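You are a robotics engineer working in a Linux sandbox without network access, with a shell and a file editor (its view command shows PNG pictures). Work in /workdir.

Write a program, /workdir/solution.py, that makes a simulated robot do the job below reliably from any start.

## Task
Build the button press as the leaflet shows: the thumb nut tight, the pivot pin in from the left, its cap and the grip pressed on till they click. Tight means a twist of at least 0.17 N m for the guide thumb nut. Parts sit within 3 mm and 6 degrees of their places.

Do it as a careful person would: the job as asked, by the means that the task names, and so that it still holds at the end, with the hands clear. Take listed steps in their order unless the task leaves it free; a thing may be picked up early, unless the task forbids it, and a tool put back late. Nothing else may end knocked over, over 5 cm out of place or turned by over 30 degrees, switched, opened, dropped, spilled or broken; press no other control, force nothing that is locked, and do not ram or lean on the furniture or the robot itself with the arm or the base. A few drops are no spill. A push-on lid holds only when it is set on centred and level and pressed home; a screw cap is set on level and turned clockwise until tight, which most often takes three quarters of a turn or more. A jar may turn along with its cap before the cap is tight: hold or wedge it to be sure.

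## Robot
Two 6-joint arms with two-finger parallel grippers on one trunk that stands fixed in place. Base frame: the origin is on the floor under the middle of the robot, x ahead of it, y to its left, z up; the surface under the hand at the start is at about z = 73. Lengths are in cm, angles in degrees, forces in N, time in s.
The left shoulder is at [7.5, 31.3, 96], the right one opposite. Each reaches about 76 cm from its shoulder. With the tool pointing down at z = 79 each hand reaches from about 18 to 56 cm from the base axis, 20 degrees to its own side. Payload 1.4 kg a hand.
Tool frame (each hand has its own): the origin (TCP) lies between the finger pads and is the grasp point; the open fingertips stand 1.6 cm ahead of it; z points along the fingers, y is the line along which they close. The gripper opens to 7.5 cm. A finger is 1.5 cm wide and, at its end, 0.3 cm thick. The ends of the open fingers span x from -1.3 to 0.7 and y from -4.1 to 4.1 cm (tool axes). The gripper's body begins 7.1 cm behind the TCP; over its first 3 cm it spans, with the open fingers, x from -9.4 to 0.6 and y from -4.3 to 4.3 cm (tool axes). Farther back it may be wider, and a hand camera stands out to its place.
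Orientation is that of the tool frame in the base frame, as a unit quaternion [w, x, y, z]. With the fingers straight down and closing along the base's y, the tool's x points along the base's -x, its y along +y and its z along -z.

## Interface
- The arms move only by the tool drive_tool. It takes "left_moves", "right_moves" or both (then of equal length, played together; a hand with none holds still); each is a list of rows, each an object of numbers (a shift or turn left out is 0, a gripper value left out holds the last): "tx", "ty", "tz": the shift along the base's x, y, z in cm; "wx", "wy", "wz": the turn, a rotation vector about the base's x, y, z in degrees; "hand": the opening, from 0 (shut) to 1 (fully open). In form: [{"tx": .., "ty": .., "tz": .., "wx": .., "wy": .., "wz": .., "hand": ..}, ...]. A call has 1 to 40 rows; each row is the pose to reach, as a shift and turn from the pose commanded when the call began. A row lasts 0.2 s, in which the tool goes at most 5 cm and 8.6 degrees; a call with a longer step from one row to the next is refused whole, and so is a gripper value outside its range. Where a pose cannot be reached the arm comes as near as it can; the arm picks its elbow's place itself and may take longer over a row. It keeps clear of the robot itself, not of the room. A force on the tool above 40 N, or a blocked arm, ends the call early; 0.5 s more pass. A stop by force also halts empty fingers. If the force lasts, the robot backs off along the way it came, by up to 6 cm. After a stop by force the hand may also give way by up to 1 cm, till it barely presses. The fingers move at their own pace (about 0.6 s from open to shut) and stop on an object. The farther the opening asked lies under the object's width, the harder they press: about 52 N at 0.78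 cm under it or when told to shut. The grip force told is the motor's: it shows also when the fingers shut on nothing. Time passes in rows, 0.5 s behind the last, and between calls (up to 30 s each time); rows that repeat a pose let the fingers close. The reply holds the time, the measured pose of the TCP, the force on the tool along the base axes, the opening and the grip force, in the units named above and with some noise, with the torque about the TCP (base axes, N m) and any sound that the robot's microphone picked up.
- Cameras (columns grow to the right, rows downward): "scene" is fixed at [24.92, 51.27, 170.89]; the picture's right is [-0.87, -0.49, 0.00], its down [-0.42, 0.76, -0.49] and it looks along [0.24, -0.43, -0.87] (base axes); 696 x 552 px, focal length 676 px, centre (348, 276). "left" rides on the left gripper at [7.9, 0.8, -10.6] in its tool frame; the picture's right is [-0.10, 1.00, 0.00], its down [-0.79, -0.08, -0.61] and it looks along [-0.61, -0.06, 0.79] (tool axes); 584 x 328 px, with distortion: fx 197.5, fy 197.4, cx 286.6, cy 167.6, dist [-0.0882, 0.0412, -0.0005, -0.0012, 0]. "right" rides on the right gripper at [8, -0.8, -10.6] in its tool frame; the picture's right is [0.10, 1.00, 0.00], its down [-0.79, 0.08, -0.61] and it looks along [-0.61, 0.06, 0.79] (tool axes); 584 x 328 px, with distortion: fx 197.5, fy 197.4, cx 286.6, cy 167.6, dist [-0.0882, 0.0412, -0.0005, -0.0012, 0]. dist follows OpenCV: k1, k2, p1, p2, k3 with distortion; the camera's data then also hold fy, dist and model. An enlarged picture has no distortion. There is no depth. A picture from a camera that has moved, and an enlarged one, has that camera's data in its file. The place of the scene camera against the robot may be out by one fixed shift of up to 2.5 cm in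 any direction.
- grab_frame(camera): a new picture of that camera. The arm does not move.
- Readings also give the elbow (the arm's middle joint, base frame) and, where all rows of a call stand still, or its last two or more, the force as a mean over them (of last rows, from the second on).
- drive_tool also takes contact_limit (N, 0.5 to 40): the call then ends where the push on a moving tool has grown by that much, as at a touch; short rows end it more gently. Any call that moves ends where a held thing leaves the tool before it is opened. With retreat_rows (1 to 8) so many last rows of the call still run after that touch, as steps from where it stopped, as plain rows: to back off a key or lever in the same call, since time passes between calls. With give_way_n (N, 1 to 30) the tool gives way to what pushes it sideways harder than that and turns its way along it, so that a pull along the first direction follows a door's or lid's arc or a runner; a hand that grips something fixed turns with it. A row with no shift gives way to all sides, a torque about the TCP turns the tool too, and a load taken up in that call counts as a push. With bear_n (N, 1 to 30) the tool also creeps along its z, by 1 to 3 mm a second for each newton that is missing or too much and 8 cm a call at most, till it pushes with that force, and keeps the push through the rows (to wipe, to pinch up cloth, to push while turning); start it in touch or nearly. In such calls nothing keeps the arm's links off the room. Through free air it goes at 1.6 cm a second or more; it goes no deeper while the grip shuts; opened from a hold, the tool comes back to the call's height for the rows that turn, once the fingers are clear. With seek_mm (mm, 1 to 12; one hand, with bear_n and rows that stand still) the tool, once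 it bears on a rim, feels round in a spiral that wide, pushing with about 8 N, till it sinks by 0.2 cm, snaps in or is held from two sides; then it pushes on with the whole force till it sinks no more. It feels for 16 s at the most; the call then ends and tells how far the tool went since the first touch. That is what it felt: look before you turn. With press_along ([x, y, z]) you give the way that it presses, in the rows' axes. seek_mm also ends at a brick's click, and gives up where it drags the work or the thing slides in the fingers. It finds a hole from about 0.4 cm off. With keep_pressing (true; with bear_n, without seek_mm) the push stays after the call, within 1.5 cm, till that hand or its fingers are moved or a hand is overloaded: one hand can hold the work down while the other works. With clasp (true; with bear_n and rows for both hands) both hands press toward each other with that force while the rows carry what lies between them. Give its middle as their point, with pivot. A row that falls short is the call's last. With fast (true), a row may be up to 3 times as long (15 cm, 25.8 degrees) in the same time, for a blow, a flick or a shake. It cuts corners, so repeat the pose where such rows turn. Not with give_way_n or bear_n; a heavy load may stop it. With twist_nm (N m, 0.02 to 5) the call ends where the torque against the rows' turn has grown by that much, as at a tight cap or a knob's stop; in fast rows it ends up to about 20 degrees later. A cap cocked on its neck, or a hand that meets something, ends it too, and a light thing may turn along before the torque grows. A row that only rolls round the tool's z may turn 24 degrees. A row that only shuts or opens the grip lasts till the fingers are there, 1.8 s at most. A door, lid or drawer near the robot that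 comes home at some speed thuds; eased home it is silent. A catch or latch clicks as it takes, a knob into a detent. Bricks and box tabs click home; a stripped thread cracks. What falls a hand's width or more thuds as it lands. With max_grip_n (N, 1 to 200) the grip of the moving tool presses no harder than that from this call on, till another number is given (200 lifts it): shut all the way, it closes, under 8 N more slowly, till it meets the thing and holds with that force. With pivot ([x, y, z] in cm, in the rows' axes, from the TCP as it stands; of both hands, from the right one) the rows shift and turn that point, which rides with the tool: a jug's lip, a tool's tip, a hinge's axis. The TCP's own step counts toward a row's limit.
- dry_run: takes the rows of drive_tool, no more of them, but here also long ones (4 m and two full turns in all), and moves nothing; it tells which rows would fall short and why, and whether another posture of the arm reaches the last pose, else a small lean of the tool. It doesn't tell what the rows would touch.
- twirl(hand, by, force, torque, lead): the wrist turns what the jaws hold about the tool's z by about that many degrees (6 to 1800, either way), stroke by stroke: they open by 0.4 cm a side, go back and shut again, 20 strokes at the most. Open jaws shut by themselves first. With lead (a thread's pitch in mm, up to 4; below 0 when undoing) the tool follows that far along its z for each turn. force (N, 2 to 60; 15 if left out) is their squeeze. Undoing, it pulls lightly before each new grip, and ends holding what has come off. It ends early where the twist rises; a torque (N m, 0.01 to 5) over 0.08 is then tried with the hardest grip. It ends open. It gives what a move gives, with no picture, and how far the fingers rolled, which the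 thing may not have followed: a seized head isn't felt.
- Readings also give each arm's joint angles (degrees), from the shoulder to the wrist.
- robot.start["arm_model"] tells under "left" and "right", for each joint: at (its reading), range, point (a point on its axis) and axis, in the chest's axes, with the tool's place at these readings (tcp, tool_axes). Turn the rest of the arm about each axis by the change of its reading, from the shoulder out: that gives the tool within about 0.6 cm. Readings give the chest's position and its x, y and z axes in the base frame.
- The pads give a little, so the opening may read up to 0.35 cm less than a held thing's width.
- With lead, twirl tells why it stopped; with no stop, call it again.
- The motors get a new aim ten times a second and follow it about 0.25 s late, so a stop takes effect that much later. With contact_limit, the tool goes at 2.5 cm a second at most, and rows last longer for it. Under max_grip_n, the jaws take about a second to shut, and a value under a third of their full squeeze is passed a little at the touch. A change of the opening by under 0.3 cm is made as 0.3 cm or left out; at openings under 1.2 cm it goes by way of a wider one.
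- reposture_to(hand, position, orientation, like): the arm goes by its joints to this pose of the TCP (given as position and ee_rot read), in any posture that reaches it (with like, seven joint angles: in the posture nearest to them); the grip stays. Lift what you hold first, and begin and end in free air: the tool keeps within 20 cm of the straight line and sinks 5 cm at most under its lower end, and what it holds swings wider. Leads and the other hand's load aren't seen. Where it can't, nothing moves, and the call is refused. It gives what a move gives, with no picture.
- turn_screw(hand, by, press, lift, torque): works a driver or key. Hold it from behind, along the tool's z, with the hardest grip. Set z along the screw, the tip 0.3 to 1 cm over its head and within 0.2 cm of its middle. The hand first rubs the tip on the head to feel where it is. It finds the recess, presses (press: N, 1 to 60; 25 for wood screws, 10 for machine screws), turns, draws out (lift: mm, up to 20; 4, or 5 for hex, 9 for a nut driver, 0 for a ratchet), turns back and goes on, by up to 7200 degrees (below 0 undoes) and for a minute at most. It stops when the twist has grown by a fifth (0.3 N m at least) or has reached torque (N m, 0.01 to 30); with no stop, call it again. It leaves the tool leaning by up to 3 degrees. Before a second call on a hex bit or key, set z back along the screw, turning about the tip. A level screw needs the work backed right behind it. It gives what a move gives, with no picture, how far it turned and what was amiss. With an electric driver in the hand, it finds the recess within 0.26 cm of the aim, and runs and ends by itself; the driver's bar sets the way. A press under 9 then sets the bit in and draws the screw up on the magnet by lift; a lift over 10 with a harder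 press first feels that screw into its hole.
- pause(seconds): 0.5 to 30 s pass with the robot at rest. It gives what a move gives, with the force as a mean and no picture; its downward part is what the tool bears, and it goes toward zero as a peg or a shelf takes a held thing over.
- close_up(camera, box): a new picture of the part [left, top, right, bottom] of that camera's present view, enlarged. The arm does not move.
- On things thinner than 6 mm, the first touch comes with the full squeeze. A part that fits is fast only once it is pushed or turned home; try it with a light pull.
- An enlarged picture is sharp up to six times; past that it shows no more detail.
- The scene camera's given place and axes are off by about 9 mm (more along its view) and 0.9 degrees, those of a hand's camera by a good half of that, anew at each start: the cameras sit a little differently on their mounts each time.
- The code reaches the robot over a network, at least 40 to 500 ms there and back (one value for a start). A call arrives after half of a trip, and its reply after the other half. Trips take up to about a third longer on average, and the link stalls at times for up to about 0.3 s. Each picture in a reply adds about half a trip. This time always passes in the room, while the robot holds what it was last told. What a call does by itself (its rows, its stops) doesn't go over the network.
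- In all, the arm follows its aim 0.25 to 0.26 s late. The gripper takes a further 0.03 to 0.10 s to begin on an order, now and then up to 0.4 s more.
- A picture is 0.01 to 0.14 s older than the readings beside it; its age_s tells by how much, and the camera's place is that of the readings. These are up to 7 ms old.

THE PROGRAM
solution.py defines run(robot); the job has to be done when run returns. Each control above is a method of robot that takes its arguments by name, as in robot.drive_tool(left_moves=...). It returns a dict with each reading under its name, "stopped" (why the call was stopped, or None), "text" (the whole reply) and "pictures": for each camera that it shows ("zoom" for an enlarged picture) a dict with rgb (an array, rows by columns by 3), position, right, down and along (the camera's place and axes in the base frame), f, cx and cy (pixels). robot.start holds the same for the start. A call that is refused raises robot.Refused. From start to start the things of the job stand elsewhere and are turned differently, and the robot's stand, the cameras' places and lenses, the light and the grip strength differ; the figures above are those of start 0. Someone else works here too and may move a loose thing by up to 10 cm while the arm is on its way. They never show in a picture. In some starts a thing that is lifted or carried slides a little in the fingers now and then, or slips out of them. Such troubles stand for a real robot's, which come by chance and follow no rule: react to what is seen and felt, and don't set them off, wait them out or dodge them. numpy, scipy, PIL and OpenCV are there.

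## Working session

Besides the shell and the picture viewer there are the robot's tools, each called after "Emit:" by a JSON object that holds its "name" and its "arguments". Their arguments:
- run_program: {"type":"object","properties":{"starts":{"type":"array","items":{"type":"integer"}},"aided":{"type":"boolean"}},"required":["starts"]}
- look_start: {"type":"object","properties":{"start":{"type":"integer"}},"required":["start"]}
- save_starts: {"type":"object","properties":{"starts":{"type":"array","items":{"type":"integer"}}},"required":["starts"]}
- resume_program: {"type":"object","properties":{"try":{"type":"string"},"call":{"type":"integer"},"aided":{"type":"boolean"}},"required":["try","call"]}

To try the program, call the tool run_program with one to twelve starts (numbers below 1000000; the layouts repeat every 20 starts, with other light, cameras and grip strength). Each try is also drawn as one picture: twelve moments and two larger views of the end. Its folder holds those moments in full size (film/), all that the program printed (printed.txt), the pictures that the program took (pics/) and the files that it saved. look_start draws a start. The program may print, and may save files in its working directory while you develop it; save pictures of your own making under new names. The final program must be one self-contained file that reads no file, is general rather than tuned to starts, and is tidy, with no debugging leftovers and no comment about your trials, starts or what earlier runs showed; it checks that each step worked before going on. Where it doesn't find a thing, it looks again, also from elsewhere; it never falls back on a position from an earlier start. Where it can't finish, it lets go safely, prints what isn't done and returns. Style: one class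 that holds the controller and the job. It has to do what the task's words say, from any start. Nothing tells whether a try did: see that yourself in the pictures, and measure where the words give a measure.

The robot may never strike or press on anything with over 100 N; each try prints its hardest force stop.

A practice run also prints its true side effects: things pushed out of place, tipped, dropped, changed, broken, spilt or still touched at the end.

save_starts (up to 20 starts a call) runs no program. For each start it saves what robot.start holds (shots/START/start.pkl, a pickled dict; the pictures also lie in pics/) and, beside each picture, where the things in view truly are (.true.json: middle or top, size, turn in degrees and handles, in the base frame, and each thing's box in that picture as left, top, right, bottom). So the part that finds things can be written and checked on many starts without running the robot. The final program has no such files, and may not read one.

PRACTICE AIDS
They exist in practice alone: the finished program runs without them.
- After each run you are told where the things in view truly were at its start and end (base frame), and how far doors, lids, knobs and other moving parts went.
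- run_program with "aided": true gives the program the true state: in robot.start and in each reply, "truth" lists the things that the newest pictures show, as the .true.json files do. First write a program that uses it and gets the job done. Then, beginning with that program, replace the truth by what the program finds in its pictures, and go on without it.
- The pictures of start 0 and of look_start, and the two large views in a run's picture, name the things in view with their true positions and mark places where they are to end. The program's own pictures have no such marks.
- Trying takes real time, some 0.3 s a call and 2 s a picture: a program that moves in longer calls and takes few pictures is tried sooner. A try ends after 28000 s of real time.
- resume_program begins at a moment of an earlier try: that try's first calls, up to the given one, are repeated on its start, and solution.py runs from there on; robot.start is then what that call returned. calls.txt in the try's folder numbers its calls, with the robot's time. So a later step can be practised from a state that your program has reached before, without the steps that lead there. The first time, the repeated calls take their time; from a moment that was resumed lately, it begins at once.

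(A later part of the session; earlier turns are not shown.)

```bash
cd /workdir; wc -l src/*; diff -rq src /tmp/src_048; cat src/f_parts.py
```

```text
   252 src/a_space.py
   326 src/b_vision.py
   318 src/c_things.py
   639 src/d_core.py
   295 src/e_find.py
   530 src/f_parts.py
   148 src/g_haul.py
   368 src/h_job.py
  2876 total
    # ------------------------------------------------------------ planning grasps

    def costs(self, hand, name, T, grasps, seating, slack=0., skew=0):
        """For each grasp: the cost of taking the part at T or of leaving it there; infinite where it can't be done."""
        part, width = PARTS[name], width_of(name, grasps.reshape(-1, 4, 4)[0])
        if seating:
            rises = [T @ shift(0, 0, RELEASE.get(name, 0.)), T @ shift(0, 0, part.depth + .5)]
        else:
            rises = shift(np.outer([0, LIFT.get(name, 1.5)], Z)) @ askew(name, T, skew)
        tools = np.array([rises[0] @ grasps, rises[1] @ grasps, rises[0] @ grasps @ shift(0, 0, -2 if seating else -4)])
        q, spare = self.reach(hand, tools)
        spare = spare.min(0) + 3 * slack
        cost = np.where(spare > (3 if seating else 5), 2 * np.clip(1 - spare / 16, 0, 1) ** 2 + np.abs(q[0, ..., 4]) / 300, np.inf)
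        if not seating and not slack:
            roll = np.abs(tools[0, ..., 2, 1])
            cost += np.where(roll < .17, 20 * np.maximum(roll - .09, 0), np.inf)
        boxes, wide = self.obstacles(hand, [name, 'arm']), width + 1 if seating else opening(width, skew)
        for stage, gap in enumerate((wide, width, wide)):
            left = np.isfinite(cost)
            if left.any():
                share = self.room(hand, q[stage][left], gap, boxes)[0]
                cost[left] += np.where(share > -slack, 1.5 * (1 - np.minimum(share, 1)) ** 2, np.inf)
        left = np.isfinite(cost)
        mark = apply(rises[1], .3 * Z) if seating else apply(T, middle_of(name))
        eyes = (tools[1 if seating else 2][left] @ self.mount(hand))[:, :3, 3]
        crossing = SIDE[hand] * (T[1, 3] - apply(tools[0][left], -WRIST_TO_TOOL)[:, 1])
        cost[left] += hidden(eyes, mark, moved(self.frame(), FRAME_SHAPE)['solids']) + seating * np.clip(crossing / 20, 0, 1)
        return cost + self.dislike(hand, tools[0])

    def dislike(self, hand, tools):
        """How much tool poses are like those in which this hand has failed at the present step."""
        return sum(np.clip(3 * (tools[..., :3, :3] * T[:3, :3]).sum((-1, -2)) - 7.5, 0, 1)
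                   * (np.linalg.norm(tools[..., :3, 3] - T[:3, 3], axis=-1) < 8) for T in self.failed[hand])

    def options(self, hand, name, T, grasps, seating=False, skew=0):
        """The least cost of each kind of these grasps at T, and the grasp that has it."""
        cost = self.costs(hand, name, T, grasps, seating, skew=skew)
        best = np.arange(len(grasps)), cost.argmin(1)
        return cost[best], grasps[best]

    @staticmethod
    def liking(name):
        """What each kind of grasp costs by itself; the grip must not hide the rod from the hand's own camera."""
        tilts = np.repeat(TILTS, len(GRASPS[name]) // len(TILTS))
        if name == 'grip':
            return np.clip((48 - np.abs(tilts - 37)) / 5, 0, 6)
        return np.abs(tilts - TILT.get(name, 25)) / 60

    def seating_costs(self, hand, name):
        return self.options(hand, name, self.frame() @ PARTS[name].seat, GRASPS[name], True)[0] + self.liking(name)

    def spots(self, name, rests, keep_off=()):
        """Free places on the table where a part may be set down in these ways, as its poses, and the room around them."""
        grid = np.array([(x, y, self.level()) for x in range(33, 62, 3) for y in range(-58, 41, 3)], float)
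        boxes = self.obstacles('left', [name, 'arm'])[1:] + list(keep_off)
        rests = [pose(turn(2, heading(self.frame()[:3, 0]) + a)) @ rest for rest in rests
                 for a in ([0] if is_round(name, rest) else REST_TURNS.get(name, range(0, 360, 45)))]
        places = np.array([shift(grid) @ rest for rest in rests]).reshape(-1, 4, 4)
        points = apply(places, corners_of(PARTS[name].boxes))
        free = np.minimum(distance(points, boxes).min(1), 1 + points[..., 0].min(1) - TABLE_FRONT)
        return places[free > 3.5], free[free > 3.5]

    def plan(self, name, detour=DETOUR, keep_off=None):
        """The first leg of the best way to a part's seat; with keep_off, only to a handy place outside those boxes."""
        hands = SEATED_BY.get(name, SIDE)
        seats = {hand: self.seating_costs(hand, name) if keep_off is None else self.liking(name) for hand in hands}
        takes = [(hand, GRASPS[name], 0, *self.options(hand, name, self.loose[name], GRASPS[name])) for hand in SIDE]
        legs = [Leg((cost + seats[hand]).min(), hand, grasps[(cost + seats[hand]).argmin()], 0, None)
                for hand, _, _, cost, grasps in takes if hand in hands and keep_off is None]
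        best = min(legs, key=lambda leg: leg.cost, default=NO_LEG)
        ways = SAFE_RESTS[name][:1 if PARTS[name].spins else None]
        for rests in (ways[:1], ways):
            best = self.best_leg(name, best, detour, takes, seats, self.spots(name, rests, keep_off or ()), 10)
            if np.isfinite(best.cost):
                return best
        axes = GRASPS[name][:, 0, :3, 2]
        seats = {hand: np.minimum(seat, 3 + (seat + angle(axes[:, None], axes) / 25).min(1)) for hand, seat in seats.items()}
        best = self.best_leg(name, best, 0, self.makeshifts(name), seats, self.spots(name, ways, keep_off or ()), None)
        if np.isfinite(best.cost):
            return best
        self.doubt(name)
        raise Trouble(f'there is no way to take the {name}')

    def makeshifts(self, name):
        """The best ways to take a loose part when it may also be held crosswise, or turn between the fingers."""
        takes = []
        for hand, table, skew in product(SIDE, [GRASPS[name], *makeshift_tables(name)], range(-45, 46, 15)):
            width = width_of(name, table[0, 0])
            if abs(skew) < 55 - 7 * width:
                cost, grasps = self.options(hand, name, self.loose[name], table, skew=skew)
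                takes.append((hand, table, skew, cost + abs(skew) * (1 + width) / 40, grasps))
        return sorted((take for take in takes if np.isfinite(take[3]).any()), key=lambda take: take[3].min())[:4]

    def best_leg(self, name, best, detour, takes, seats, spots, count):
        """The best leg so far, or a better one to one of the spots, from which the part can be taken on to its seat.

        A take is a hand, a table of grasps, a skew and its options; count is how many kinds of grasp are weighed."""
        takes = [take for take in takes if np.isfinite(take[3]).any()]
        ends = [(hand, GRASPS[name], seat) for hand, seat in seats.items() if np.isfinite(seat).any()]
        starts = [(hand, table, cost) for hand, table, _, cost, _ in takes]
        if not starts or not ends:
            return best
        least = detour + sum(min(cost.min() for *_, cost in choices) for choices in (starts, ends))
        if best.cost < least + .7:
            return best
        places, free = (values[::1 + len(values) // 1500 // 2 * 2] for values in spots)
        ranks = sum(np.min([self.reach_hints(places, *choice, count) for choice in choices], 0) for choices in (starts, ends))
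        ranks += nearest(places[:, :3, 3], [self.loose[name][:3, 3]]) / 60 - free / 9 + self.random.random(len(free))
        for tried, place in enumerate(places[np.argsort(ranks)][:40]):
            if best.cost < least + .7 + .1 * tried:
                break
            onward = min(self.best_grasp(name, place, *end, count)[0] for end in ends)
            for hand, table, skew, take, grasps in takes if np.isfinite(onward) else ():
                cost, kind, grasp = self.best_grasp(name, place, hand, table, take, count)
                if detour + cost + onward < best.cost:
                    best = Leg(detour + cost + onward, hand, grasps[kind], skew, place @ grasp @ inverse(grasps[kind]))
        return best

    def best_grasp(self, name, place, hand, table, other_end, count):
        """The best grasp at a place on the table, given what each kind of grasp costs at the leg's other end."""
        kinds = np.argsort(other_end)[:np.isfinite(other_end).sum()][:count]
        cost, grasps = self.options(hand, name, place, table[kinds])
        best = (cost + other_end[kinds]).argmin()
        return cost[best] + other_end[kinds[best]], kinds[best], grasps[best]

    def reach_hints(self, places, hand, table, other_end, count):
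        """A quick guess, by reach alone, of the cost of the best grasp at each place."""
        hints = np.full(len(places), 99.)
        for kind in np.argsort(other_end)[:np.isfinite(other_end).sum()][:count]:
            grasps = table[kind, ::2]
            closing, pointing = (places[:, 2, :3] @ grasps[:, :3, axis].T for axis in (1, 2))
            i, j = np.nonzero((np.abs(closing) < .2) & (pointing < -.62))
            spare = self.reach(hand, places[i] @ grasps[j])[1]
            np.minimum.at(hints, i, other_end[kind] + np.clip(2 - spare / 10, 0, 9) ** 2)
        return hints

    # ------------------------------------------------------------ taking a part

    def see_loose(self, name, T, view, reach, rises=(0,)):
        """A loose part's pose as a view shows it within reach of T, or None."""
        middle, upright, view = middle_of(name), is_round(name, T), self.covered(view, name)
        guesses = [shift(0, 0, rise) @ swung(T, middle, a) for a in ((0,) if upright or reach < 1 else (0, -8, 8)) for rise in rises]
        match = search(PARTS[name].shape, guesses, view, reach, level_trust(T, 1, .01 if upright else 8), middle, True, tries=3 + len(guesses))
        return match.pose if self.worth(name, match, view) > .33 else None

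    def see_held(self, hand, camera=None):
        """Corrects the estimates from a view of the held part; tells whether it is seen, or None if it is out of sight."""
        name, camera = self.held[hand][0], camera or hand
        part, T = PARTS[name], self.load(hand)
        ends = apply(T, [(0, 0, 0), np.array(part.hold) + Z])
        view = self.covered(self.look(camera, ends.mean(0), 1.8 + np.linalg.norm(ends[1] - ends[0]) / 2), name)
        shown = len(outline(part.shape, T, view))
        if shown < 35:
            return None
        pinch, closing, best = apply(T, np.array(part.hold) + .7 * Z), self.tool(hand)[:3, 1], None
        for turns, cm, degrees, enough in (([0], .2, 2.5, .3), ([0, -7, 7, -15, 15, -25, 25], .5, 4, .4)):
            trust = np.linalg.inv(self.slip(hand, cm, degrees) + np.diag([.1, .1, .1, .3, .3, .3]) ** 2)
            guesses = pose(rotation(np.outer(turns, closing)), pinch) @ shift(-pinch) @ T
            match = search(part.shape, guesses, view, 2.5 * cm, trust, part.hold, tries=3 + len(turns))
            if match.count > .6 * shown and match.score > max(enough, best.score + .08 if best else 0):
                best = match
            if match.score > .42:
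                break
        for _ in range(2 if best else 0):
            if self.learn_part(view, best, lambda state: self.load(hand, state)):
                return True
            if best.score < .42 or camera != hand:
                break
            self.unsettle_load(hand, .5, 10)
        return False

    def clear_of(self, hand, q):
        """Parks the other arm if it is near that posture of this one."""
        if self.room(hand, q, FULL_GAP, self.arm_boxes(OTHER[hand]))[1] < 3.5:
            self.park(OTHER[hand])

    def take(self, hand, name, grasp, skew=0):
        """Takes a loose part; returns False if it is not where it was thought to be."""
        place, width = self.loose[name], width_of(name, grasp)
        gap = opening(width, skew)
        q = self.reach(hand, askew(name, place, skew) @ grasp @ shift(0, 0, -4))[0]
        self.clear_of(hand, q)
        self.travel(hand, q, gap)
        for back, reach, rises in ((1.8, 2., (0, -.5, .5)), (0, .6, (0,))):
            view = self.look(hand, apply(place, middle_of(name)), 1.5 + back / 2 + size_of(name) / 2)
            seen = self.see_loose(name, place, view, reach, rises)
            if seen is None and back and self.shows(view, name):
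                self.doubt(name)
                return False
            place = place if seen is None else seen
            self.loose[name] = levelled(self.loose[name], place)
            T = askew(name, place, skew) @ grasp
            if self.reach(hand, T)[1] < -3:
                return False
            self.slide(hand, T @ shift(0, 0, -back), 1.)
            self.settle(hand, T @ shift(0, 0, -back), (0, 0, 1), within=.25 if back else .12, tries=3)
        self.set_gap(hand, 0, max_grip_n=SQUEEZE.get(name, 200))
        if not -.45 < self.gap[hand] - width < .25 + abs(skew) / 15:
            self.set_gap(hand, gap)
            self.slide(hand, self.tool(hand) @ shift(0, 0, -3), .8)
            self.forget(name)
            return False
        del self.loose[name]
        self.note_load(hand, name, askew(name, place, skew * (self.gap[hand] < width + .25)))
        self.slide(hand, shift(0, 0, LIFT.get(name, 1.5) + .5) @ self.tool(hand), .6, free=False)
        self.check_load(hand)
        self.see_held(hand)
        return True

    def fitting(self, hand, T, seating):
        """The pose T, turned about the part's axis so that it suits the present grasp; None if no turn does."""
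        name = self.held[hand][0]
        spins = pose(turn(2, np.arange(-180, 180, 5.) if PARTS[name].spins is None else [0]))
        cost = self.costs(hand, name, T, spins @ inverse(self.in_hand(hand)), seating, .7)
        return T @ spins[cost.argmin()] if np.isfinite(cost.min()) else None

    def carry(self, hand, T):
        """Takes the held part to a pose in free air."""
        q = self.reach(hand, T @ inverse(self.in_hand(hand)))[0]
        self.clear_of(hand, q)
        self.travel(hand, q)
        self.check_load(hand)
        self.unsettle_load(hand, .06, .7)

    def let_go(self, hand):
        """Takes the load off the arm and opens the fingers; returns where the part is left."""
        self.check_load(hand)
        T = self.load(hand)
        del self.held[hand]
        self.follow(hand, self.joints(hand)[None], free=False)
        self.set_gap(hand, self.gap[hand] + 1.35)
        return T

    def set_down(self, hand, place=None, keep_off=()):
        """Sets the held part down at a place on the table, or else at the nearest free one."""
        name = self.held[hand][0]
        places = self.spots(name, SAFE_RESTS[name], keep_off)[0]
        near = self.place_of(name) if place is None else place
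        safest = np.abs(places[:, 2, 2] - SAFE_RESTS[name][0][2, 2]) < .1
        places = places[np.argsort(np.linalg.norm(places[:, :3, 3] - near[:3, 3], axis=1) - 25 * safest)][:300]
        fits = (self.fitting(hand, T, False) for T in ([] if place is None else [place]) + list(places))
        place = next((T for T in fits if T is not None), None)
< truncated lines 253-278 >
...ns[i], -(points @ turns[i, 2]).min() * Z)
            places, free = self.spots(name, pose(turn(2, [0, 180])) @ rest)
            q, spare = self.reach(hand, places @ grasp)
            worth = np.minimum(spare, 15) + 2 * free - nearest(places[:, :3, 3], [HANDY * [1, SIDE[hand], 1]]) / 2 - 99 * (spare < 4)
            for j in np.argsort(-worth)[:min(20, (spare > 4).sum())]:
                if self.room(hand, q[j], width, self.obstacles(hand, [name, 'arm']))[0] > -1:
                    return missing[i], places[j]
        return np.inf, None

    def lay_down(self, hand):
        """Lets the held part settle on a free place from an attitude in which it will not stay."""
        name = self.held[hand][0]
        place = self.leaning_places(hand, name, inverse(self.in_hand(hand)))[1]
        if place is None:
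            raise Trouble(f'there is no place to set the {name} down')
        self.put_on_table(hand, place)
        self.forget(name)

    def tumble(self, name):
        """Takes a flat part that lies the wrong way up, and leans it over so far that it settles a better way."""
        legs = []
        for hand, _, skew, cost, grasps in self.makeshifts(name):
            kinds = np.flatnonzero(cost < cost.min() + 2)
            for kind in {cost.argmin(), *(kinds[(self.loose[name] @ grasps[kinds])[:, 2, 0].argsort()[[0, -1]]])}:
                missing, place = self.leaning_places(hand, name, grasps[kind])
                legs.append(Leg(cost[kind] + missing / 20, hand, grasps[kind], skew, place))
        best = min(legs, key=lambda leg: leg.cost, default=NO_LEG)
        if not np.isfinite(best.cost):
            self.doubt(name)
            raise Trouble(f'there is no way to turn the {name} over')
        if self.take(best.hand, name, best.grasp, best.skew):
            self.lay_down(best.hand)

    def fetch(self, name):
        """Gets a part into a hand that can seat it; returns the hand and the seat, turned to suit the grasp."""
        if name in self.seated:
            return self.retake(name)
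        detour = DETOUR
        for _ in range(8):
            if name not in self.loose:
                self.survey()
            if PARTS[name].spins and self.loose[name][2, 2] < .9:
                self.tumble(name)
                continue
            _, hand, grasp, skew, place = self.plan(name, detour)
            if not self.take(hand, name, grasp, skew):
                self.failed[hand].append(self.tool(hand))
                self.survey()
                continue
            seat = self.fitting(hand, self.frame() @ PARTS[name].seat, True) if place is None else None
            if seat is not None:
                return hand, inverse(self.frame()) @ seat
            self.set_down(hand, place)
            detour *= 2
        raise Trouble(f'the {name} could not be taken')

    def retake(self, name):
        """Draws a part that is amiss at its seat out again; returns the hand and the seat."""
        part, plans = PARTS[name], []
        for hand in SEATED_BY.get(name, SIDE):
            cost, grasps = self.options(hand, name, self.place_of(name), GRASPS[name], True)
            cost += self.liking(name)
            plans.append((cost.min(), hand, self.seated[name] @ grasps[cost.argmin()]))
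        cost, hand, grasp = min(plans, key=lambda plan: plan[0])
        if not np.isfinite(cost):
            raise Trouble(f'there is no way to take the {name} again')
        self.go_over(hand, grasp, part.width + 1.4, 2.5)
        self.close_on(hand, grasp, part.width, SQUEEZE.get(name, 200))
        self.note_load(hand, name, self.frame() @ self.seated.pop(name))
        if not self.withdraw(hand):
            raise Trouble(f'the {name} does not come out')
        return hand, part.seat

    # ------------------------------------------------------------ bringing a part to its seat

    def over_seat(self, hand, seat, height):
        """The tool pose that has the held part that high over a seat (given in the frame's axes)."""
        return self.work() @ seat @ shift(0, 0, height) @ inverse(self.in_hand(hand))

    def off_seat(self, hand, seat):
        """The held part's shift and turn from a seat, in the seat's axes."""
        return between(self.work() @ seat, self.load(hand))

    def sight(self, hand, seat, height):
        """Looks at the frame, the held part and the part in focus with each hand's camera that has them in view.

        Tells whether all that should be seen was seen."""
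        self.check_load(hand)
        point = apply(self.work() @ seat, (0, 0, height))
        radius = 7 + 5 * (self.held[hand][0] == 'lever') + max(distance(point, boxes_at(self.frame(), FRAME_BOXES)) - 2, 0)
        frames, parts, bases = [], [], []
        for camera in (hand, OTHER[hand]):
            ray = apply(inverse(self.camera(camera)), point)
            if camera == hand or np.abs(ray[:2]).max() < .8 * ray[2] < 30:
                frames.append(self.look_at_frame(camera, point, radius))
                if frames[-1] or camera == hand:
                    parts.append(self.see_held(hand, camera))
                if frames[-1] and self.focus:
                    bases.append(self.see_focus(camera, point, 4.5))
        if not any(frames):
            raise Lost('the frame is not where it was')
        return all(any(seen) or False not in seen for seen in (parts, bases))

    def approach(self, hand, seat, height):
        """Carries the held part over its seat and has the other hand watch."""
        self.carry(hand, self.work() @ seat @ shift(0, 0, height + 1))
        self.watch_seat(hand, seat, height)

    def watch_seat(self, hand, seat, height, anew=False):
        rises = [.2, .6, 1.1, .8 + PARTS[self.held[hand][0]].hold[2] / 2] + [-1] * bool(self.focus)
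        marks = apply(self.work() @ seat, np.outer(np.add(height, rises), Z))
        self.watch(hand, marks[1], marks, anew)

    def align(self, hand, seat, height, within):
        """Brings the held part over a seat by sight."""
        name, misses = self.held[hand][0], 0
        for look in range(5):
            before = self.off_seat(hand, seat)
            if not self.sight(hand, seat, height):
                misses += 1
                if misses > 2 or self.gripping(OTHER[hand]):
                    raise Trouble(f'the {name} or its place is not seen')
                self.watch_seat(hand, seat, height, True)
                continue
            off, T = self.off_seat(hand, seat), self.over_seat(hand, seat, height)
            if self.reach(hand, T)[1] < -1:
                raise Trouble(f'the {hand} hand cannot reach the place of the {name}')
            far = np.linalg.norm(off[:3] - height * Z) > .5 or np.linalg.norm(off[3:]) > 3
            if far:
                self.slide(hand, T, .5)
            self.settle(hand, T, self.in_hand(hand)[:3, 3], (self.work() @ seat)[:3, 2], within)
            if np.linalg.norm(off[:3] - before[:3]) < .25 and (look or not far):
                return

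    def stroke(self, hand, seat, keys):
        """Traces keys from a seat with the held part, which may touch something; returns how far off the seat it ends."""
        self.trace(hand, self.work() @ seat, self.in_hand(hand), keys)
        self.check_load(hand)
        self.unsettle_load(hand, .04, .7)
        self.unsettle_focus(.5)
        return self.off_seat(hand, seat)

    def leanings(self, hand, seat, height):
        """Directions across the seat in which there is room to lean the held part, the surest first."""
        name = self.held[hand][0]
        ahead = heading(inverse(self.in_hand(hand))[:3, 2])
        ways = turn(2, ahead + np.array([90, -90, 180, 135, -135, 0]))[..., 0]
        leans = np.c_[0 * ways + height * Z, np.cross(Z, ways) * ENTRY[name][1]]
        q, spare = self.reach(hand, nudge(self.work() @ seat, leans) @ inverse(self.in_hand(hand)))
        share = np.minimum(self.room(hand, q, self.gap[hand], self.obstacles(hand))[0], spare / 4)
        return ways[np.argsort(-np.minimum(share, .3), kind='stable')[:max(2, (share > 0).sum())]]

    def lean_in(self, hand, seat, mouth, way):
        """Leaning, the held part dips into its seat's mouth, is pushed against the wall and comes upright."""
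        back, lean = ENTRY[self.held[hand][0]]
        self.stroke(hand, seat, [np.r_[rows, (mouth + height) * Z - way * back * behind, np.cross(Z, way) * lean * share, way * push - press * Z]
                                 for rows, behind, height, share, push, press in [
                                     (3, 1, .5, 1, 0, 0), (4, 1, 0, 1, 0, 3), (1, 1, 0, 1, 0, 4), (4, 0, -.1, 1, 1.8, 4),
                                     (1, 0, -.1, 1, 1.8, 4), (6, 0, -.1, -.2, 1, 4), (2, 0, -.2, 0, 0, 3)]])

    def rock(self, hand, seat, newtons=4., twist=0.):
        """Wobbles the held part about its leading end while it is pushed along its seat's axis."""
        height = self.off_seat(hand, seat)[2] - .1
        keys = [np.r_[1, 0, 0, height, 2.5 * np.cos(a), 2.5 * np.sin(a), twist * np.sin(a / 2), 0, 0, -newtons]
                for a in np.arange(12) * np.pi / 3]
        return self.stroke(hand, seat, keys + [np.r_[2, 0, 0, height, 0, 0, 0, 0, 0, -newtons]])

    def enter(self, hand, seat, mouth, tries=9):
        """Feels the held part into its seat's mouth: straight at first, and leaning if that fails."""
        name = self.held[hand][0]
        deep = mouth - ENTERED.get(name, .4)
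        for attempt in range(tries):
            self.align(hand, seat, mouth + .3, .06)
            if attempt and attempt % 2 == 0:
                ways = self.leanings(hand, seat, mouth)
                self.lean_in(hand, seat, mouth, ways[(attempt // 2 - 1) % len(ways)])
            else:
                aim, axis = seat @ shift(self.random.normal(size=3) * [.1, .1, 0] * (attempt > 1)), (self.work() @ seat)[:3, 2]
                self.correct(hand, self.over_seat(hand, aim, mouth - .15), self.in_hand(hand)[:3, 3], axis, force=-axis)
            off = self.off_seat(hand, seat)
            for least in (-.2, .1, .2):
                if deep < off[2] < mouth - least and np.hypot(*off[:2]) < .6:
                    off = self.rock(hand, seat, twist=3 * (name == 'guide'))
            if off[2] <= deep and np.hypot(*off[:2]) < .45:
                return
            self.slide(hand, self.over_seat(hand, seat @ shift(off[:3] * [1, 1, 0]), mouth + .7), .4, free=False)
            if attempt % 3 == 2 and not self.gripping(OTHER[hand]):
                self.watch_seat(hand, seat, mouth, True)
        raise Trouble(f'the {name} does not go in')

    def lower(self, hand, seat, height, tries=3, newtons=3., twist=0.):
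        """Pushes the held part along its seat's axis by stages, rocking it where it sticks; tells whether it got to the height."""
        off, stuck = self.off_seat(hand, seat), 0
        while off[2] > height + .15 and stuck < tries:
            before, goal = off[2], max(height, off[2] - .9)
            off = self.stroke(hand, seat, [np.r_[rows, off[:2] * .5, goal, 0, 0, 0, 0, 0, -newtons] for rows in (3, 1)])
            if off[2] > max(goal + .15, before - .3):
                stuck += 1
                off = self.rock(hand, seat, newtons + stuck, twist) if stuck < tries else off
        return off[2] < height + .3

    # ------------------------------------------------------------ pressing a part home with both hands

    def strength(self, hand, q, way):
        """The force with which a hand can push that way before its aim leads it too far."""
        lead = give(hand, q, PINCH, 30 * way)
        return 30 * MOST_LEAD / np.abs(lead).max() if self.spare_angle(hand, q + lead) > -1 else 0.

    def grasp_worth(self, hand, grasps, gap, without, way=None, enough=20):
        """For tool poses in the frame's axes: how well the hand gets there and pushes that way; 0 where it can't."""
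        q, spare = self.reach(hand, np.array([self.frame() @ grasps @ shift(0, 0, -back) for back in (0, 2.5)]))
        able, worth = np.flatnonzero((spare.min(0) > 3) & (np.abs(q[0, :, 4]) < 72)), np.zeros(len(grasps))
        for i, room in zip(able, self.room(hand, q[:, able], gap, self.obstacles(hand, without))[0].min(0) if len(able) else ()):
            if room > -.1:
                force = enough if way is None else min(self.strength(hand, q[0, i], way), enough)
                worth[i] = force + 6 * min(room, 1) + min(spare[:, i].min(), 12) / 4 + self.random.random()
        return worth * .9 ** self.dislike(hand, self.frame() @ grasps)

    @staticmethod
    def best_of(worths, grasps):
        hand = max(worths, key=lambda hand: worths[hand].max())
        if worths[hand].max() < 12:
            raise Trouble('no hand can take hold of the press')
        return hand, grasps[worths[hand].argmax()]

    def go_over(self, hand, grasp, gap, back, alone=True):
        """Brings a hand to back cm short of a tool pose in the frame's axes, and looks at the frame from there."""
        q = self.reach(hand, self.frame() @ grasp @ shift(0, 0, -back))[0]
        if alone:
            self.clear_of(hand, q)
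        self.travel(hand, q, gap)
        if not self.look_at_frame(hand, apply(self.frame() @ grasp, PINCH), 10, .5):
            self.check_frame()

    def close_on(self, hand, grasp, width, squeeze=200):
        self.slide(hand, self.frame() @ grasp, .7)
        self.settle(hand, self.frame() @ grasp, PINCH, within=.1)
        self.set_gap(hand, 0, max_grip_n=squeeze)
        if abs(self.gap[hand] - width) > .5:
            raise Trouble(f'the {hand} hand did not get hold')

    def brace(self, hand, name, way, enough):
        """Closes a hand on a seated part, in a posture from which it can push that way."""
        part = PARTS[name]
        grasps = part.seat @ GRASPS[name].reshape(-1, 4, 4)
        grasp = self.best_of({hand: self.grasp_worth(hand, grasps, part.width + 1.2, [name], way, enough)}, grasps)[1]
        self.go_over(hand, grasp, part.width + 1.4, 2.5, False)
        self.close_on(hand, grasp, part.width)

    def press(self, hand, way, helper, counter, share, levels):
        """One hand pushes ever harder, and the other with a share of that the counter way, till it snaps."""
        starts = {arm: self.tool(arm) for arm in SIDE}
        most = self.strength(helper, self.joints(helper), counter)
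        for level in levels:
            forces = level * np.array([.2, .45, .7, .9, 1, 1, 1, .75, .5, .25, 0, 0])
            holds = np.clip(share(np.maximum(forces, np.roll(forces, -1) * (forces > 0))), 0, most)
            self.drive({hand: self.pushing(hand, starts[hand], PINCH, np.outer(forces, way)),
                        helper: self.pushing(helper, starts[helper], PINCH, np.outer(holds, counter))})
            if self.snapped() or max(np.linalg.norm((self.tool(arm) - starts[arm])[:3, 3]) for arm in SIDE) > 2.5:
                break

    def snapped(self):
        return 'snap' in self.heard or 'click' in self.heard
```

```bash
cd /workdir; cat src/h_job.py
```

```text
    # ------------------------------------------------------------ the steps of the leaflet

    def leave(self, hand, seat):
        """Makes sure that the held part is at its seat, and leaves it there."""
        self.sight(hand, seat, self.off_seat(hand, seat)[2])
        if np.hypot(*self.off_seat(hand, seat)[:2]) > .5:
            raise Trouble(f'the {self.held[hand][0]} is beside its place')
        self.release(hand)

    def release(self, hand):
        name = self.held[hand][0]
        self.let_go(hand)
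        self.seated[name] = inverse(self.frame()) @ self.work() @ PARTS[name].seat
        self.slide(hand, self.tool(hand) @ shift(0, 0, -2.5), .6)

    def insert(self, name):
        """Puts a part into its hole or over its stud."""
        hand, seat = self.fetch(name)
        self.approach(hand, seat, PARTS[name].depth)
        self.enter(hand, seat, PARTS[name].depth)
        if not self.lower(hand, seat, RELEASE.get(name, 0.), 4, twist=4 * (name == 'guide')):
            raise Trouble(f'the {name} sticks')
        self.leave(hand, seat)

    def put_spring(self, name):
        hand, seat = self.fetch(name)
        self.approach(hand, seat, 0)
        for _ in range(4):
            self.align(hand, seat, .35, .07)
            self.stroke(hand, seat, [(rows, 0, 0, -.1, 0, 0, 0, 0, 0, -.7) for rows in (3, 2)])
            if np.hypot(*self.off_seat(hand, seat)[:2]) < .2:
                break
            self.slide(hand, self.over_seat(hand, seat, .5), .4, free=False)
        self.lower(hand, seat, 0, 1, 1.5)
        self.leave(hand, seat)

    def put_ram(self, name):
        """The ram passes through the spring, wherever that stands, and takes it along to the bush's bore."""
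        hand, seat = self.fetch(name)
        self.focus_on('spring')
        self.approach(hand, seat, PARTS[name].depth)
        self.align(hand, seat, 10.2, .15)
        self.align(hand, seat, 9.5, .07)
        self.stroke(hand, seat, [(4, 0, 0, 7.8, 0, 0, 0, 0, 0, 0)])
        if not self.sight(hand, seat, 7.8) or np.hypot(*self.off_seat(hand, seat)[:2]) > .45:
            raise Trouble('the ram is not in the spring')
        self.focus_on(None)
        self.align(hand, seat, 7.2, .07)
        self.stroke(hand, seat, [(5, 0, 0, 5.5, 0, 0, 0, 0, 0, -1.5)])
        if not self.lower(hand, seat, .3, 4, 2):
            raise Trouble('the ram sticks')
        self.seated['spring'] = PARTS['spring'].seat
        self.leave(hand, seat)

    def put_lever(self, name):
        """The lever dips into the fork with one edge first, and is laid down with its hole in line with the fork's."""
        hand, seat = self.fetch(name)
        self.approach(hand, seat, PARTS[name].depth)

        def dip(side, keys):
            return self.stroke(hand, seat, [(rows, side * x, 0, z, 0, side * lean, 0, side * push, 0, -press)
                                            for rows, x, z, lean, push, press in keys])

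        for side in (1, -1) * 3:
            self.align(hand, seat, 2.9, .08)
            level = 2.15 - max(dip(side, [(3, -.25, 2.9, 12, 0, 0), (4, -.25, 2.15, 12, 0, 1), (1, -.25, 2.15, 12, 0, 1)])[2] - 2.25, 0)
            off = dip(side, [(2, -.25, level, 12, 0, 1.5), (4, 0, level - .1, 12, 1.2, 1.5), (5, 0, level - .4, 0, .6, 1), (2, 0, level - .5, 0, 0, 1)])
            if off[2] < 2.1 and abs(off[0]) < .4 and self.lower(hand, seat, .6, 2, 1.):
                self.align(hand, seat, .25, .06)
                self.stroke(hand, seat, [(rows, 0, 0, -.1, 0, 0, 0, 0, 0, 0) for rows in (3, 2)])
                return self.leave(hand, seat)
            self.slide(hand, self.over_seat(hand, seat, 3.2), .4, free=False)
        raise Trouble('the lever does not go into the fork')

    def put_cap(self, name):
        """The left hand keeps the pin's head against the fork while the right one puts the cap on its end."""
        hand, seat = self.fetch(name)
        self.approach(hand, seat, PARTS[name].depth)
        self.align(hand, seat, 1.7, .1)
        across = self.frame()[:3, 0]
        self.brace('left', 'pin', across, 32)
        for _ in range(3):
            self.push('left', shift(.3 * across) @ self.tool('left'), PINCH, np.outer([2, 3.5, 3.5], across))
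            backed = self.tool('left')
            self.enter(hand, seat, PARTS[name].depth)
            self.lower(hand, seat, .1)
            self.press(hand, -across, 'left', across, lambda force: force - 2, (12, 20, 27))
            self.sight(hand, seat, 0)
            if self.snapped() or (backed - self.tool('left'))[:3, 3] @ across + self.off_seat(hand, seat)[2] < .5:
                self.leave(hand, seat)
                return self.unhand('left')
            self.slide(hand, self.over_seat(hand, seat, 2), .4, free=False)
        raise Trouble('the cap does not go on the pin')

    def put_grip(self, name):
        """The rod gives way to the lightest touch, so the grip can't feel its way: it is aimed anew till it slides on."""
        hand, seat = self.fetch(name)
        mouth = PARTS[name].depth
        self.focus_on('lever')
        self.approach(hand, seat, mouth)
        for attempt in range(12):
            self.align(hand, seat, mouth + .35, .05)
            aim = self.random.normal(size=2) * .07 * (attempt > 1)
            height = self.stroke(hand, seat, [(rows, *aim, mouth - 1, 0, 0, 0, 0, 0, 0) for rows in (6, 2)])[2]
            if height < mouth - .45 and self.sight(hand, seat, height) and np.hypot(*self.off_seat(hand, seat)[:2]) < .5:
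                self.lower(hand, seat, 0, 2)
            if self.off_seat(hand, seat)[2] < 1.5:
                return self.leave(hand, seat)
            self.draw_back(hand, seat, mouth + .6)
            if attempt % 3 == 2:
                self.watch_seat(hand, seat, mouth, True)
        raise Trouble('the grip does not go on the rod')

    def unhand(self, hand):
        self.follow(hand, self.joints(hand)[None], free=False)
        self.set_gap(hand, self.gap[hand] + 1.4)
        self.slide(hand, self.tool(hand) @ shift(0, 0, -2.5), .6)

    def snap_cap(self):
        """Squeezes the pin's head and the cap in one hand. They barely fit, so one finger first leans on the head."""
        grasps = pose(tool_axes(*np.meshgrid([90, -90], np.arange(-60, 76, 5.))), PIVOT + .2 * X).reshape(-1, 4, 4) @ shift(-PINCH)
        hand, grasp = self.best_of({hand: self.grasp_worth(hand, grasps, FULL_GAP, ['pin', 'cap', 'arm']) for hand in SIDE}, grasps)
        side = -np.sign(grasp[0, 1])
        finger = shift(0, side * FULL_GAP / 2, FINGERTIP[2])
        start = grasp @ nudge(finger, np.array([0, .3 * side, -2.4, 10 * side, 0, 0])) @ inverse(finger)
        self.go_over(hand, start, FULL_GAP, 1.5)
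        self.slide(hand, self.frame() @ start, .5)
        self.see_frame(self.look(hand, apply(self.frame(), PIVOT), 7))
        self.settle(hand, self.frame() @ start, finger[:3, 3], within=.12)
        keys = [(4, .3, 1, 10, 0, 0), (3, -.2, 1, 10, 3, 0), (2, -.2, 1, 10, 3, 0), (5, -.2, .8, 0, 2.5, 0), (4, -.15, 0, 0, 1, 1.5)]
        self.trace(hand, self.frame() @ grasp @ finger, finger, [(rows, 0, side * out, -back, side * lean, 0, 0, 0, -side * push, ahead)
                                                                 for rows, out, back, lean, push, ahead in keys])
        if between(self.frame() @ grasp, self.tool(hand))[2] > -.8:
            self.follow(hand, self.joints(hand)[None], free=False)
            self.set_gap(hand, 0, max_grip_n=200)
            self.note(self.robot.pause(seconds=.5))
            self.set_gap(hand, FULL_GAP)
        self.slide(hand, self.tool(hand) @ shift(0, 0, -3), .5, free=False)
        return self.snapped()

    def snap_grip(self):
        """One hand pushes the grip along the rod while the other holds the base down, lest the frame tip."""
        back = -self.place_of('grip')[:3, 2]
        knob = self.seated['grip'] @ KNOB_GRASPS
        ends = []
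        for hand in SIDE:
            pushes = self.grasp_worth(hand, knob, KNOB.width + 1.2, ['grip', 'arm'], back, 48)
            holds = self.grasp_worth(OTHER[hand], BASE_HOLDS @ shift(0, 0, -.5), 0, ['arm'], -Z, 42)
            qs = self.reach(OTHER[hand], self.frame() @ BASE_HOLDS)[0]
            for i in np.argsort(-pushes)[:20]:
                boxes = self.arm_boxes(hand, self.reach(hand, self.frame() @ knob[i])[0])
                to_links = distance(arm_balls(OTHER[hand], qs), boxes).min(1) - LINK_RADIUS
                worth = holds * np.clip(np.minimum(self.room(OTHER[hand], qs, 0, boxes)[1], to_links) / 3, 0, 1)
                ends.append((pushes[i] + worth.max(), hand, knob[i], BASE_HOLDS[worth.argmax()]))
        _, hand, grasp, hold = max(ends, key=lambda end: end[0])
        helper = OTHER[hand]
        self.park(hand)
        self.go_over(helper, hold, 0, 2)
        self.slide(helper, self.frame() @ hold @ shift(0, 0, -.2), .5)
        self.push(helper, self.frame() @ hold, FINGERTIP, np.outer([1, 3, 3], -Z))
        self.go_over(hand, grasp, KNOB.width + 1.4, 2.5, False)
        self.close_on(hand, grasp, KNOB.width)
        self.press(hand, back, helper, -Z, lambda force: np.minimum(1.3 * force - 7, 29), (22, 27, 31, 35, 39, 43))
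        self.unhand(hand)
        self.slide(helper, shift(0, 0, 2.5) @ self.tool(helper), .6)
        return self.snapped()

    def centre_lever(self):
        """The lever has play in the fork; fingers that close on its ball from both sides set it straight."""
        grasps = PARTS['grip'].seat @ KNOB_GRASPS
        grasps, aside = grasps[np.abs(grasps[:, 0, 1]) > .99], 0.
        for attempt in range(5):
            self.see_seated('grip')
            off = apply(self.seated['grip'], middle_of('grip'))[0]
            if abs(off) < .14 + .03 * attempt:
                return
            aside -= off * .8 * (attempt > 0)
            worths = {hand: self.grasp_worth(hand, grasps, KNOB.width + 2.2, ['grip', 'arm']) for hand in SIDE}
            hand, grasp = self.best_of(worths, shift(aside * X) @ grasps)
            self.go_over(hand, grasp, KNOB.width + 2.2, 2.5)
            self.close_on(hand, grasp, KNOB.width, 15)
            self.unhand(hand)
        raise Trouble('the lever does not stay straight')

    def nut_strokes(self):
        """The hand, and its grasps on the nut from the start of a stroke to its end."""
        T, plans = self.frame() @ PARTS['nut'].seat @ shift(0, 0, .25), []
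        for hand in SIDE:
            cost = self.costs(hand, 'nut', T, GRASPS['nut'], True)
            for count in range(4, 12):
                worst = np.max([np.roll(cost, -k, 1) for k in range(count + 1)], 0) + np.abs(TILTS)[:, None] / 90 - count / 6
                tilt, spin = np.unravel_index(worst.argmin(), worst.shape)
                plans.append((worst.min(), hand, TILTS[tilt], spin * 10 - 180 + np.arange(2 * count, -1, -1) * 5.))
        cost, hand, tilt, spins = min(plans, key=lambda plan: plan[0])
        if not np.isfinite(cost):
            raise Trouble('there is no room to turn the nut')
        return hand, inverse(self.frame()) @ T @ grasp_poses(PARTS['nut'], np.full(len(spins), tilt), spins)

    def tighten_nut(self):
        """Turns the nut down stroke by stroke till it twice stands a twist well over the one asked for."""
        hand, grasps = self.nut_strokes()
        wide = PARTS['nut'].width + .8
        self.go_over(hand, grasps[-1], wide + .4, 2.5)
        self.slide(hand, self.frame() @ grasps[-1], .6)
        stops = 0
        for stroke in range(int(3600 / (5 * len(grasps)))):
            qs = self.reach(hand, self.frame() @ grasps)[0]
            back = forward(hand, self.aims_for(hand, np.r_[self.joints(hand)[None], qs[::-2], qs[:1]])[0])
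            self.drive({hand: back}, {hand: np.r_[[wide] * (len(back) - 1), 0]}, max_grip_n=50 if stops else 25)
            if abs(self.gap[hand] - PARTS['nut'].width) > .45:
                break
            done = self.follow(hand, qs[1:], free=False, twist_nm=FIRM_TWIST if stops else .15)
            early = np.linalg.norm(between(self.frame() @ grasps[-1], self.tool(hand))[3:]) > 2.5 * len(grasps) - 5
            stops = 0 if done else stops + (early or not stops)
            if stops > 2:
                break
            if stroke % 8 == 7:
                self.see_frame(self.look(hand, apply(self.frame(), STUD), 9))
        self.unhand(hand)
        return stops > 2

    def see_seated(self, name):
        """Looks at a part that was left at its seat and tells whether it sits well; one that is gone is forgotten."""
        part, marks = PARTS[name], apply(self.place_of(name), core_of(name))
        point = apply(self.place_of(name), np.array(part.hold) * [0, 0, 1])
        marks = np.r_[[point], marks[distance(marks, boxes_at(self.frame(), FRAME_BOXES)) > .1]]
        self.focus_on(name)
        sightings = 0
        for _ in range(4):
            hand = self.view_from_near(point, marks, [*self.seated])
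            if not self.look_at_frame(hand, point, 15 if name == 'grip' else 9, 1.):
                self.check_frame()
                point = apply(self.place_of(name), np.array(part.hold) * [0, 0, 1])
            elif self.see_focus(hand, point, 3.5 + .2 * size_of(name), 1.2):
                sightings += 1
                off = between(part.seat, self.seated[name])
                well = -.6 < off[2] < SEATED_BELOW.get(name, .3) and np.hypot(*off[:2]) < SEATED_WITHIN.get(name, .25)
                if well or sightings > 1:
                    break
        self.focus_on(None)
        if not sightings:
            self.forget(name)
            raise Lost(f'the {name} is not at its place')
        return well

    def to_do(self):
        return [name for name in STEPS if name not in self.fast]

    def do_step(self):
        """Puts the next part on, checks it and makes it fast."""
        name = self.to_do()[0]
        passed = dict(ram='spring', pin='lever').get(name)
        if passed and name not in self.seated and name in self.tried and not self.see_seated(passed):
            self.fast.discard(passed)
            return
        self.tried.add(name)
        if name not in self.seated or not self.see_seated(name):
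            self.heard = ''
            dict(spring=self.put_spring, ram=self.put_ram, lever=self.put_lever, cap=self.put_cap,
                 grip=self.put_grip).get(name, self.insert)(name)
            if not self.see_seated(name):
                raise Trouble(f'the {name} does not sit well')
        fasten = dict(nut=self.tighten_nut, cap=self.snap_cap, grip=self.snap_grip).get(name)
        if fasten and not (name != 'nut' and self.snapped()) and not fasten():
            raise Trouble(f'the {name} is not fast')
        if name == 'grip':
            self.centre_lever()
            self.fast.discard('die')  # it only stands in its hole, so the snap may have jolted it
        self.fast.add(name)
        self.failed = {hand: [] for hand in SIDE}

    def recover(self, trouble):
        print('Trying again, as', trouble)
        for hand in SIDE:
            self.failed[hand].append(self.tool(hand))
        self.free_hands()

    def free_hands(self):
        self.focus_on(None)
        for hand in SIDE:
            if hand in self.held and self.withdraw(hand):
                self.set_down(hand)
            elif self.gripping(hand):
                self.unhand(hand)

    def draw_back(self, hand, seat, height):
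        """Moves the held part along a seat's axis to that height."""
        way = (self.work() @ seat)[:3, 2] * (height - self.off_seat(hand, seat)[2])
        self.slide(hand, shift(way) @ self.tool(hand), .4, free=False)
        self.check_load(hand)

    def withdraw(self, hand):
        """Draws the held part out of its seat, if it is in it; one that will not come out is left there."""
        name = self.held[hand][0]
        part = PARTS[name]
        for attempt in range(4):
            off = self.off_seat(hand, part.seat)
            if np.hypot(*off[:2]) > 2.8 or not -1.5 < off[2] < part.depth + .7 * (not attempt):
                return True
            if attempt == 2:
                self.rock(hand, inverse(self.work()) @ self.load(hand), -4)
            self.draw_back(hand, part.seat, part.depth + 1)
        self.release(hand)
        return False

    def take_bearings(self):
        """Finds the frame and learns the arms' errors from it, which is void if it is moved meanwhile."""
        self.state, self.spread, self.frame_anchor = 0 * FIRST_DOUBT, np.diag(FIRST_DOUBT ** 2), None
        self.find_frame()
        self.see_surroundings()
        before = inverse(self.camera('scene')) @ self.frame()
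        for hand in sorted(SIDE, key=lambda hand: -SIDE[hand] * self.frame()[1, 3]):
            self.calibrate(hand)
            self.park_both()
        self.check_frame()
        if np.linalg.norm(between(self.camera('scene') @ before, self.frame())[[0, 1, 5]] * STANCE_CM) > 1.5:
            raise Trouble('the frame has been moved')

    def get_ready(self):
        """Finds the frame, what stands around and the parts."""
        self.fixtures = [box_of((TABLE_FRONT, 120), (-40, 25), (TABLE, TABLE + 24))]
        self.park_both()
        self.persist(self.take_bearings, remedy=self.park_both)
        self.see_surroundings()
        self.persist(self.survey)
        self.see_surroundings()

    def persist(self, task, *arguments, remedy=None):
        """Does a task, and after trouble frees the hands, looks around and tries again."""
        trouble = None
        for _ in range(6):
            try:
                if trouble:
                    self.recover(trouble)
                    (remedy or self.survey)()
                return task(*arguments)
            except Trouble as new:
                trouble = new
        raise trouble

    def assemble(self):
        """Does the steps in their order; the frame is brought home first, and again if someone moves it."""
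        stance = np.zeros(3)
        for _ in range(2 * len(STEPS)):
            if not self.to_do():
                break
            self.persist(self.survey)
            if np.linalg.norm(stance_gap(stance, stance_of(self.frame())) * STANCE_CM) > 5 and 'lever' not in self.seated:
                with suppress(Trouble):
                    self.bring_home()
                stance = stance_of(self.frame())
            self.persist(self.do_step)

    def build(self):
        try:
            self.get_ready()
            self.assemble()
        except Trouble as trouble:
            print('Stopped, as', trouble)
            with suppress(Trouble):
                self.free_hands()
        print('Not done: ' + ', '.join(self.to_do()) if self.to_do() else 'The press is built.')
        self.park_both()


def run(robot):
    PressBuilder(robot).build()
```

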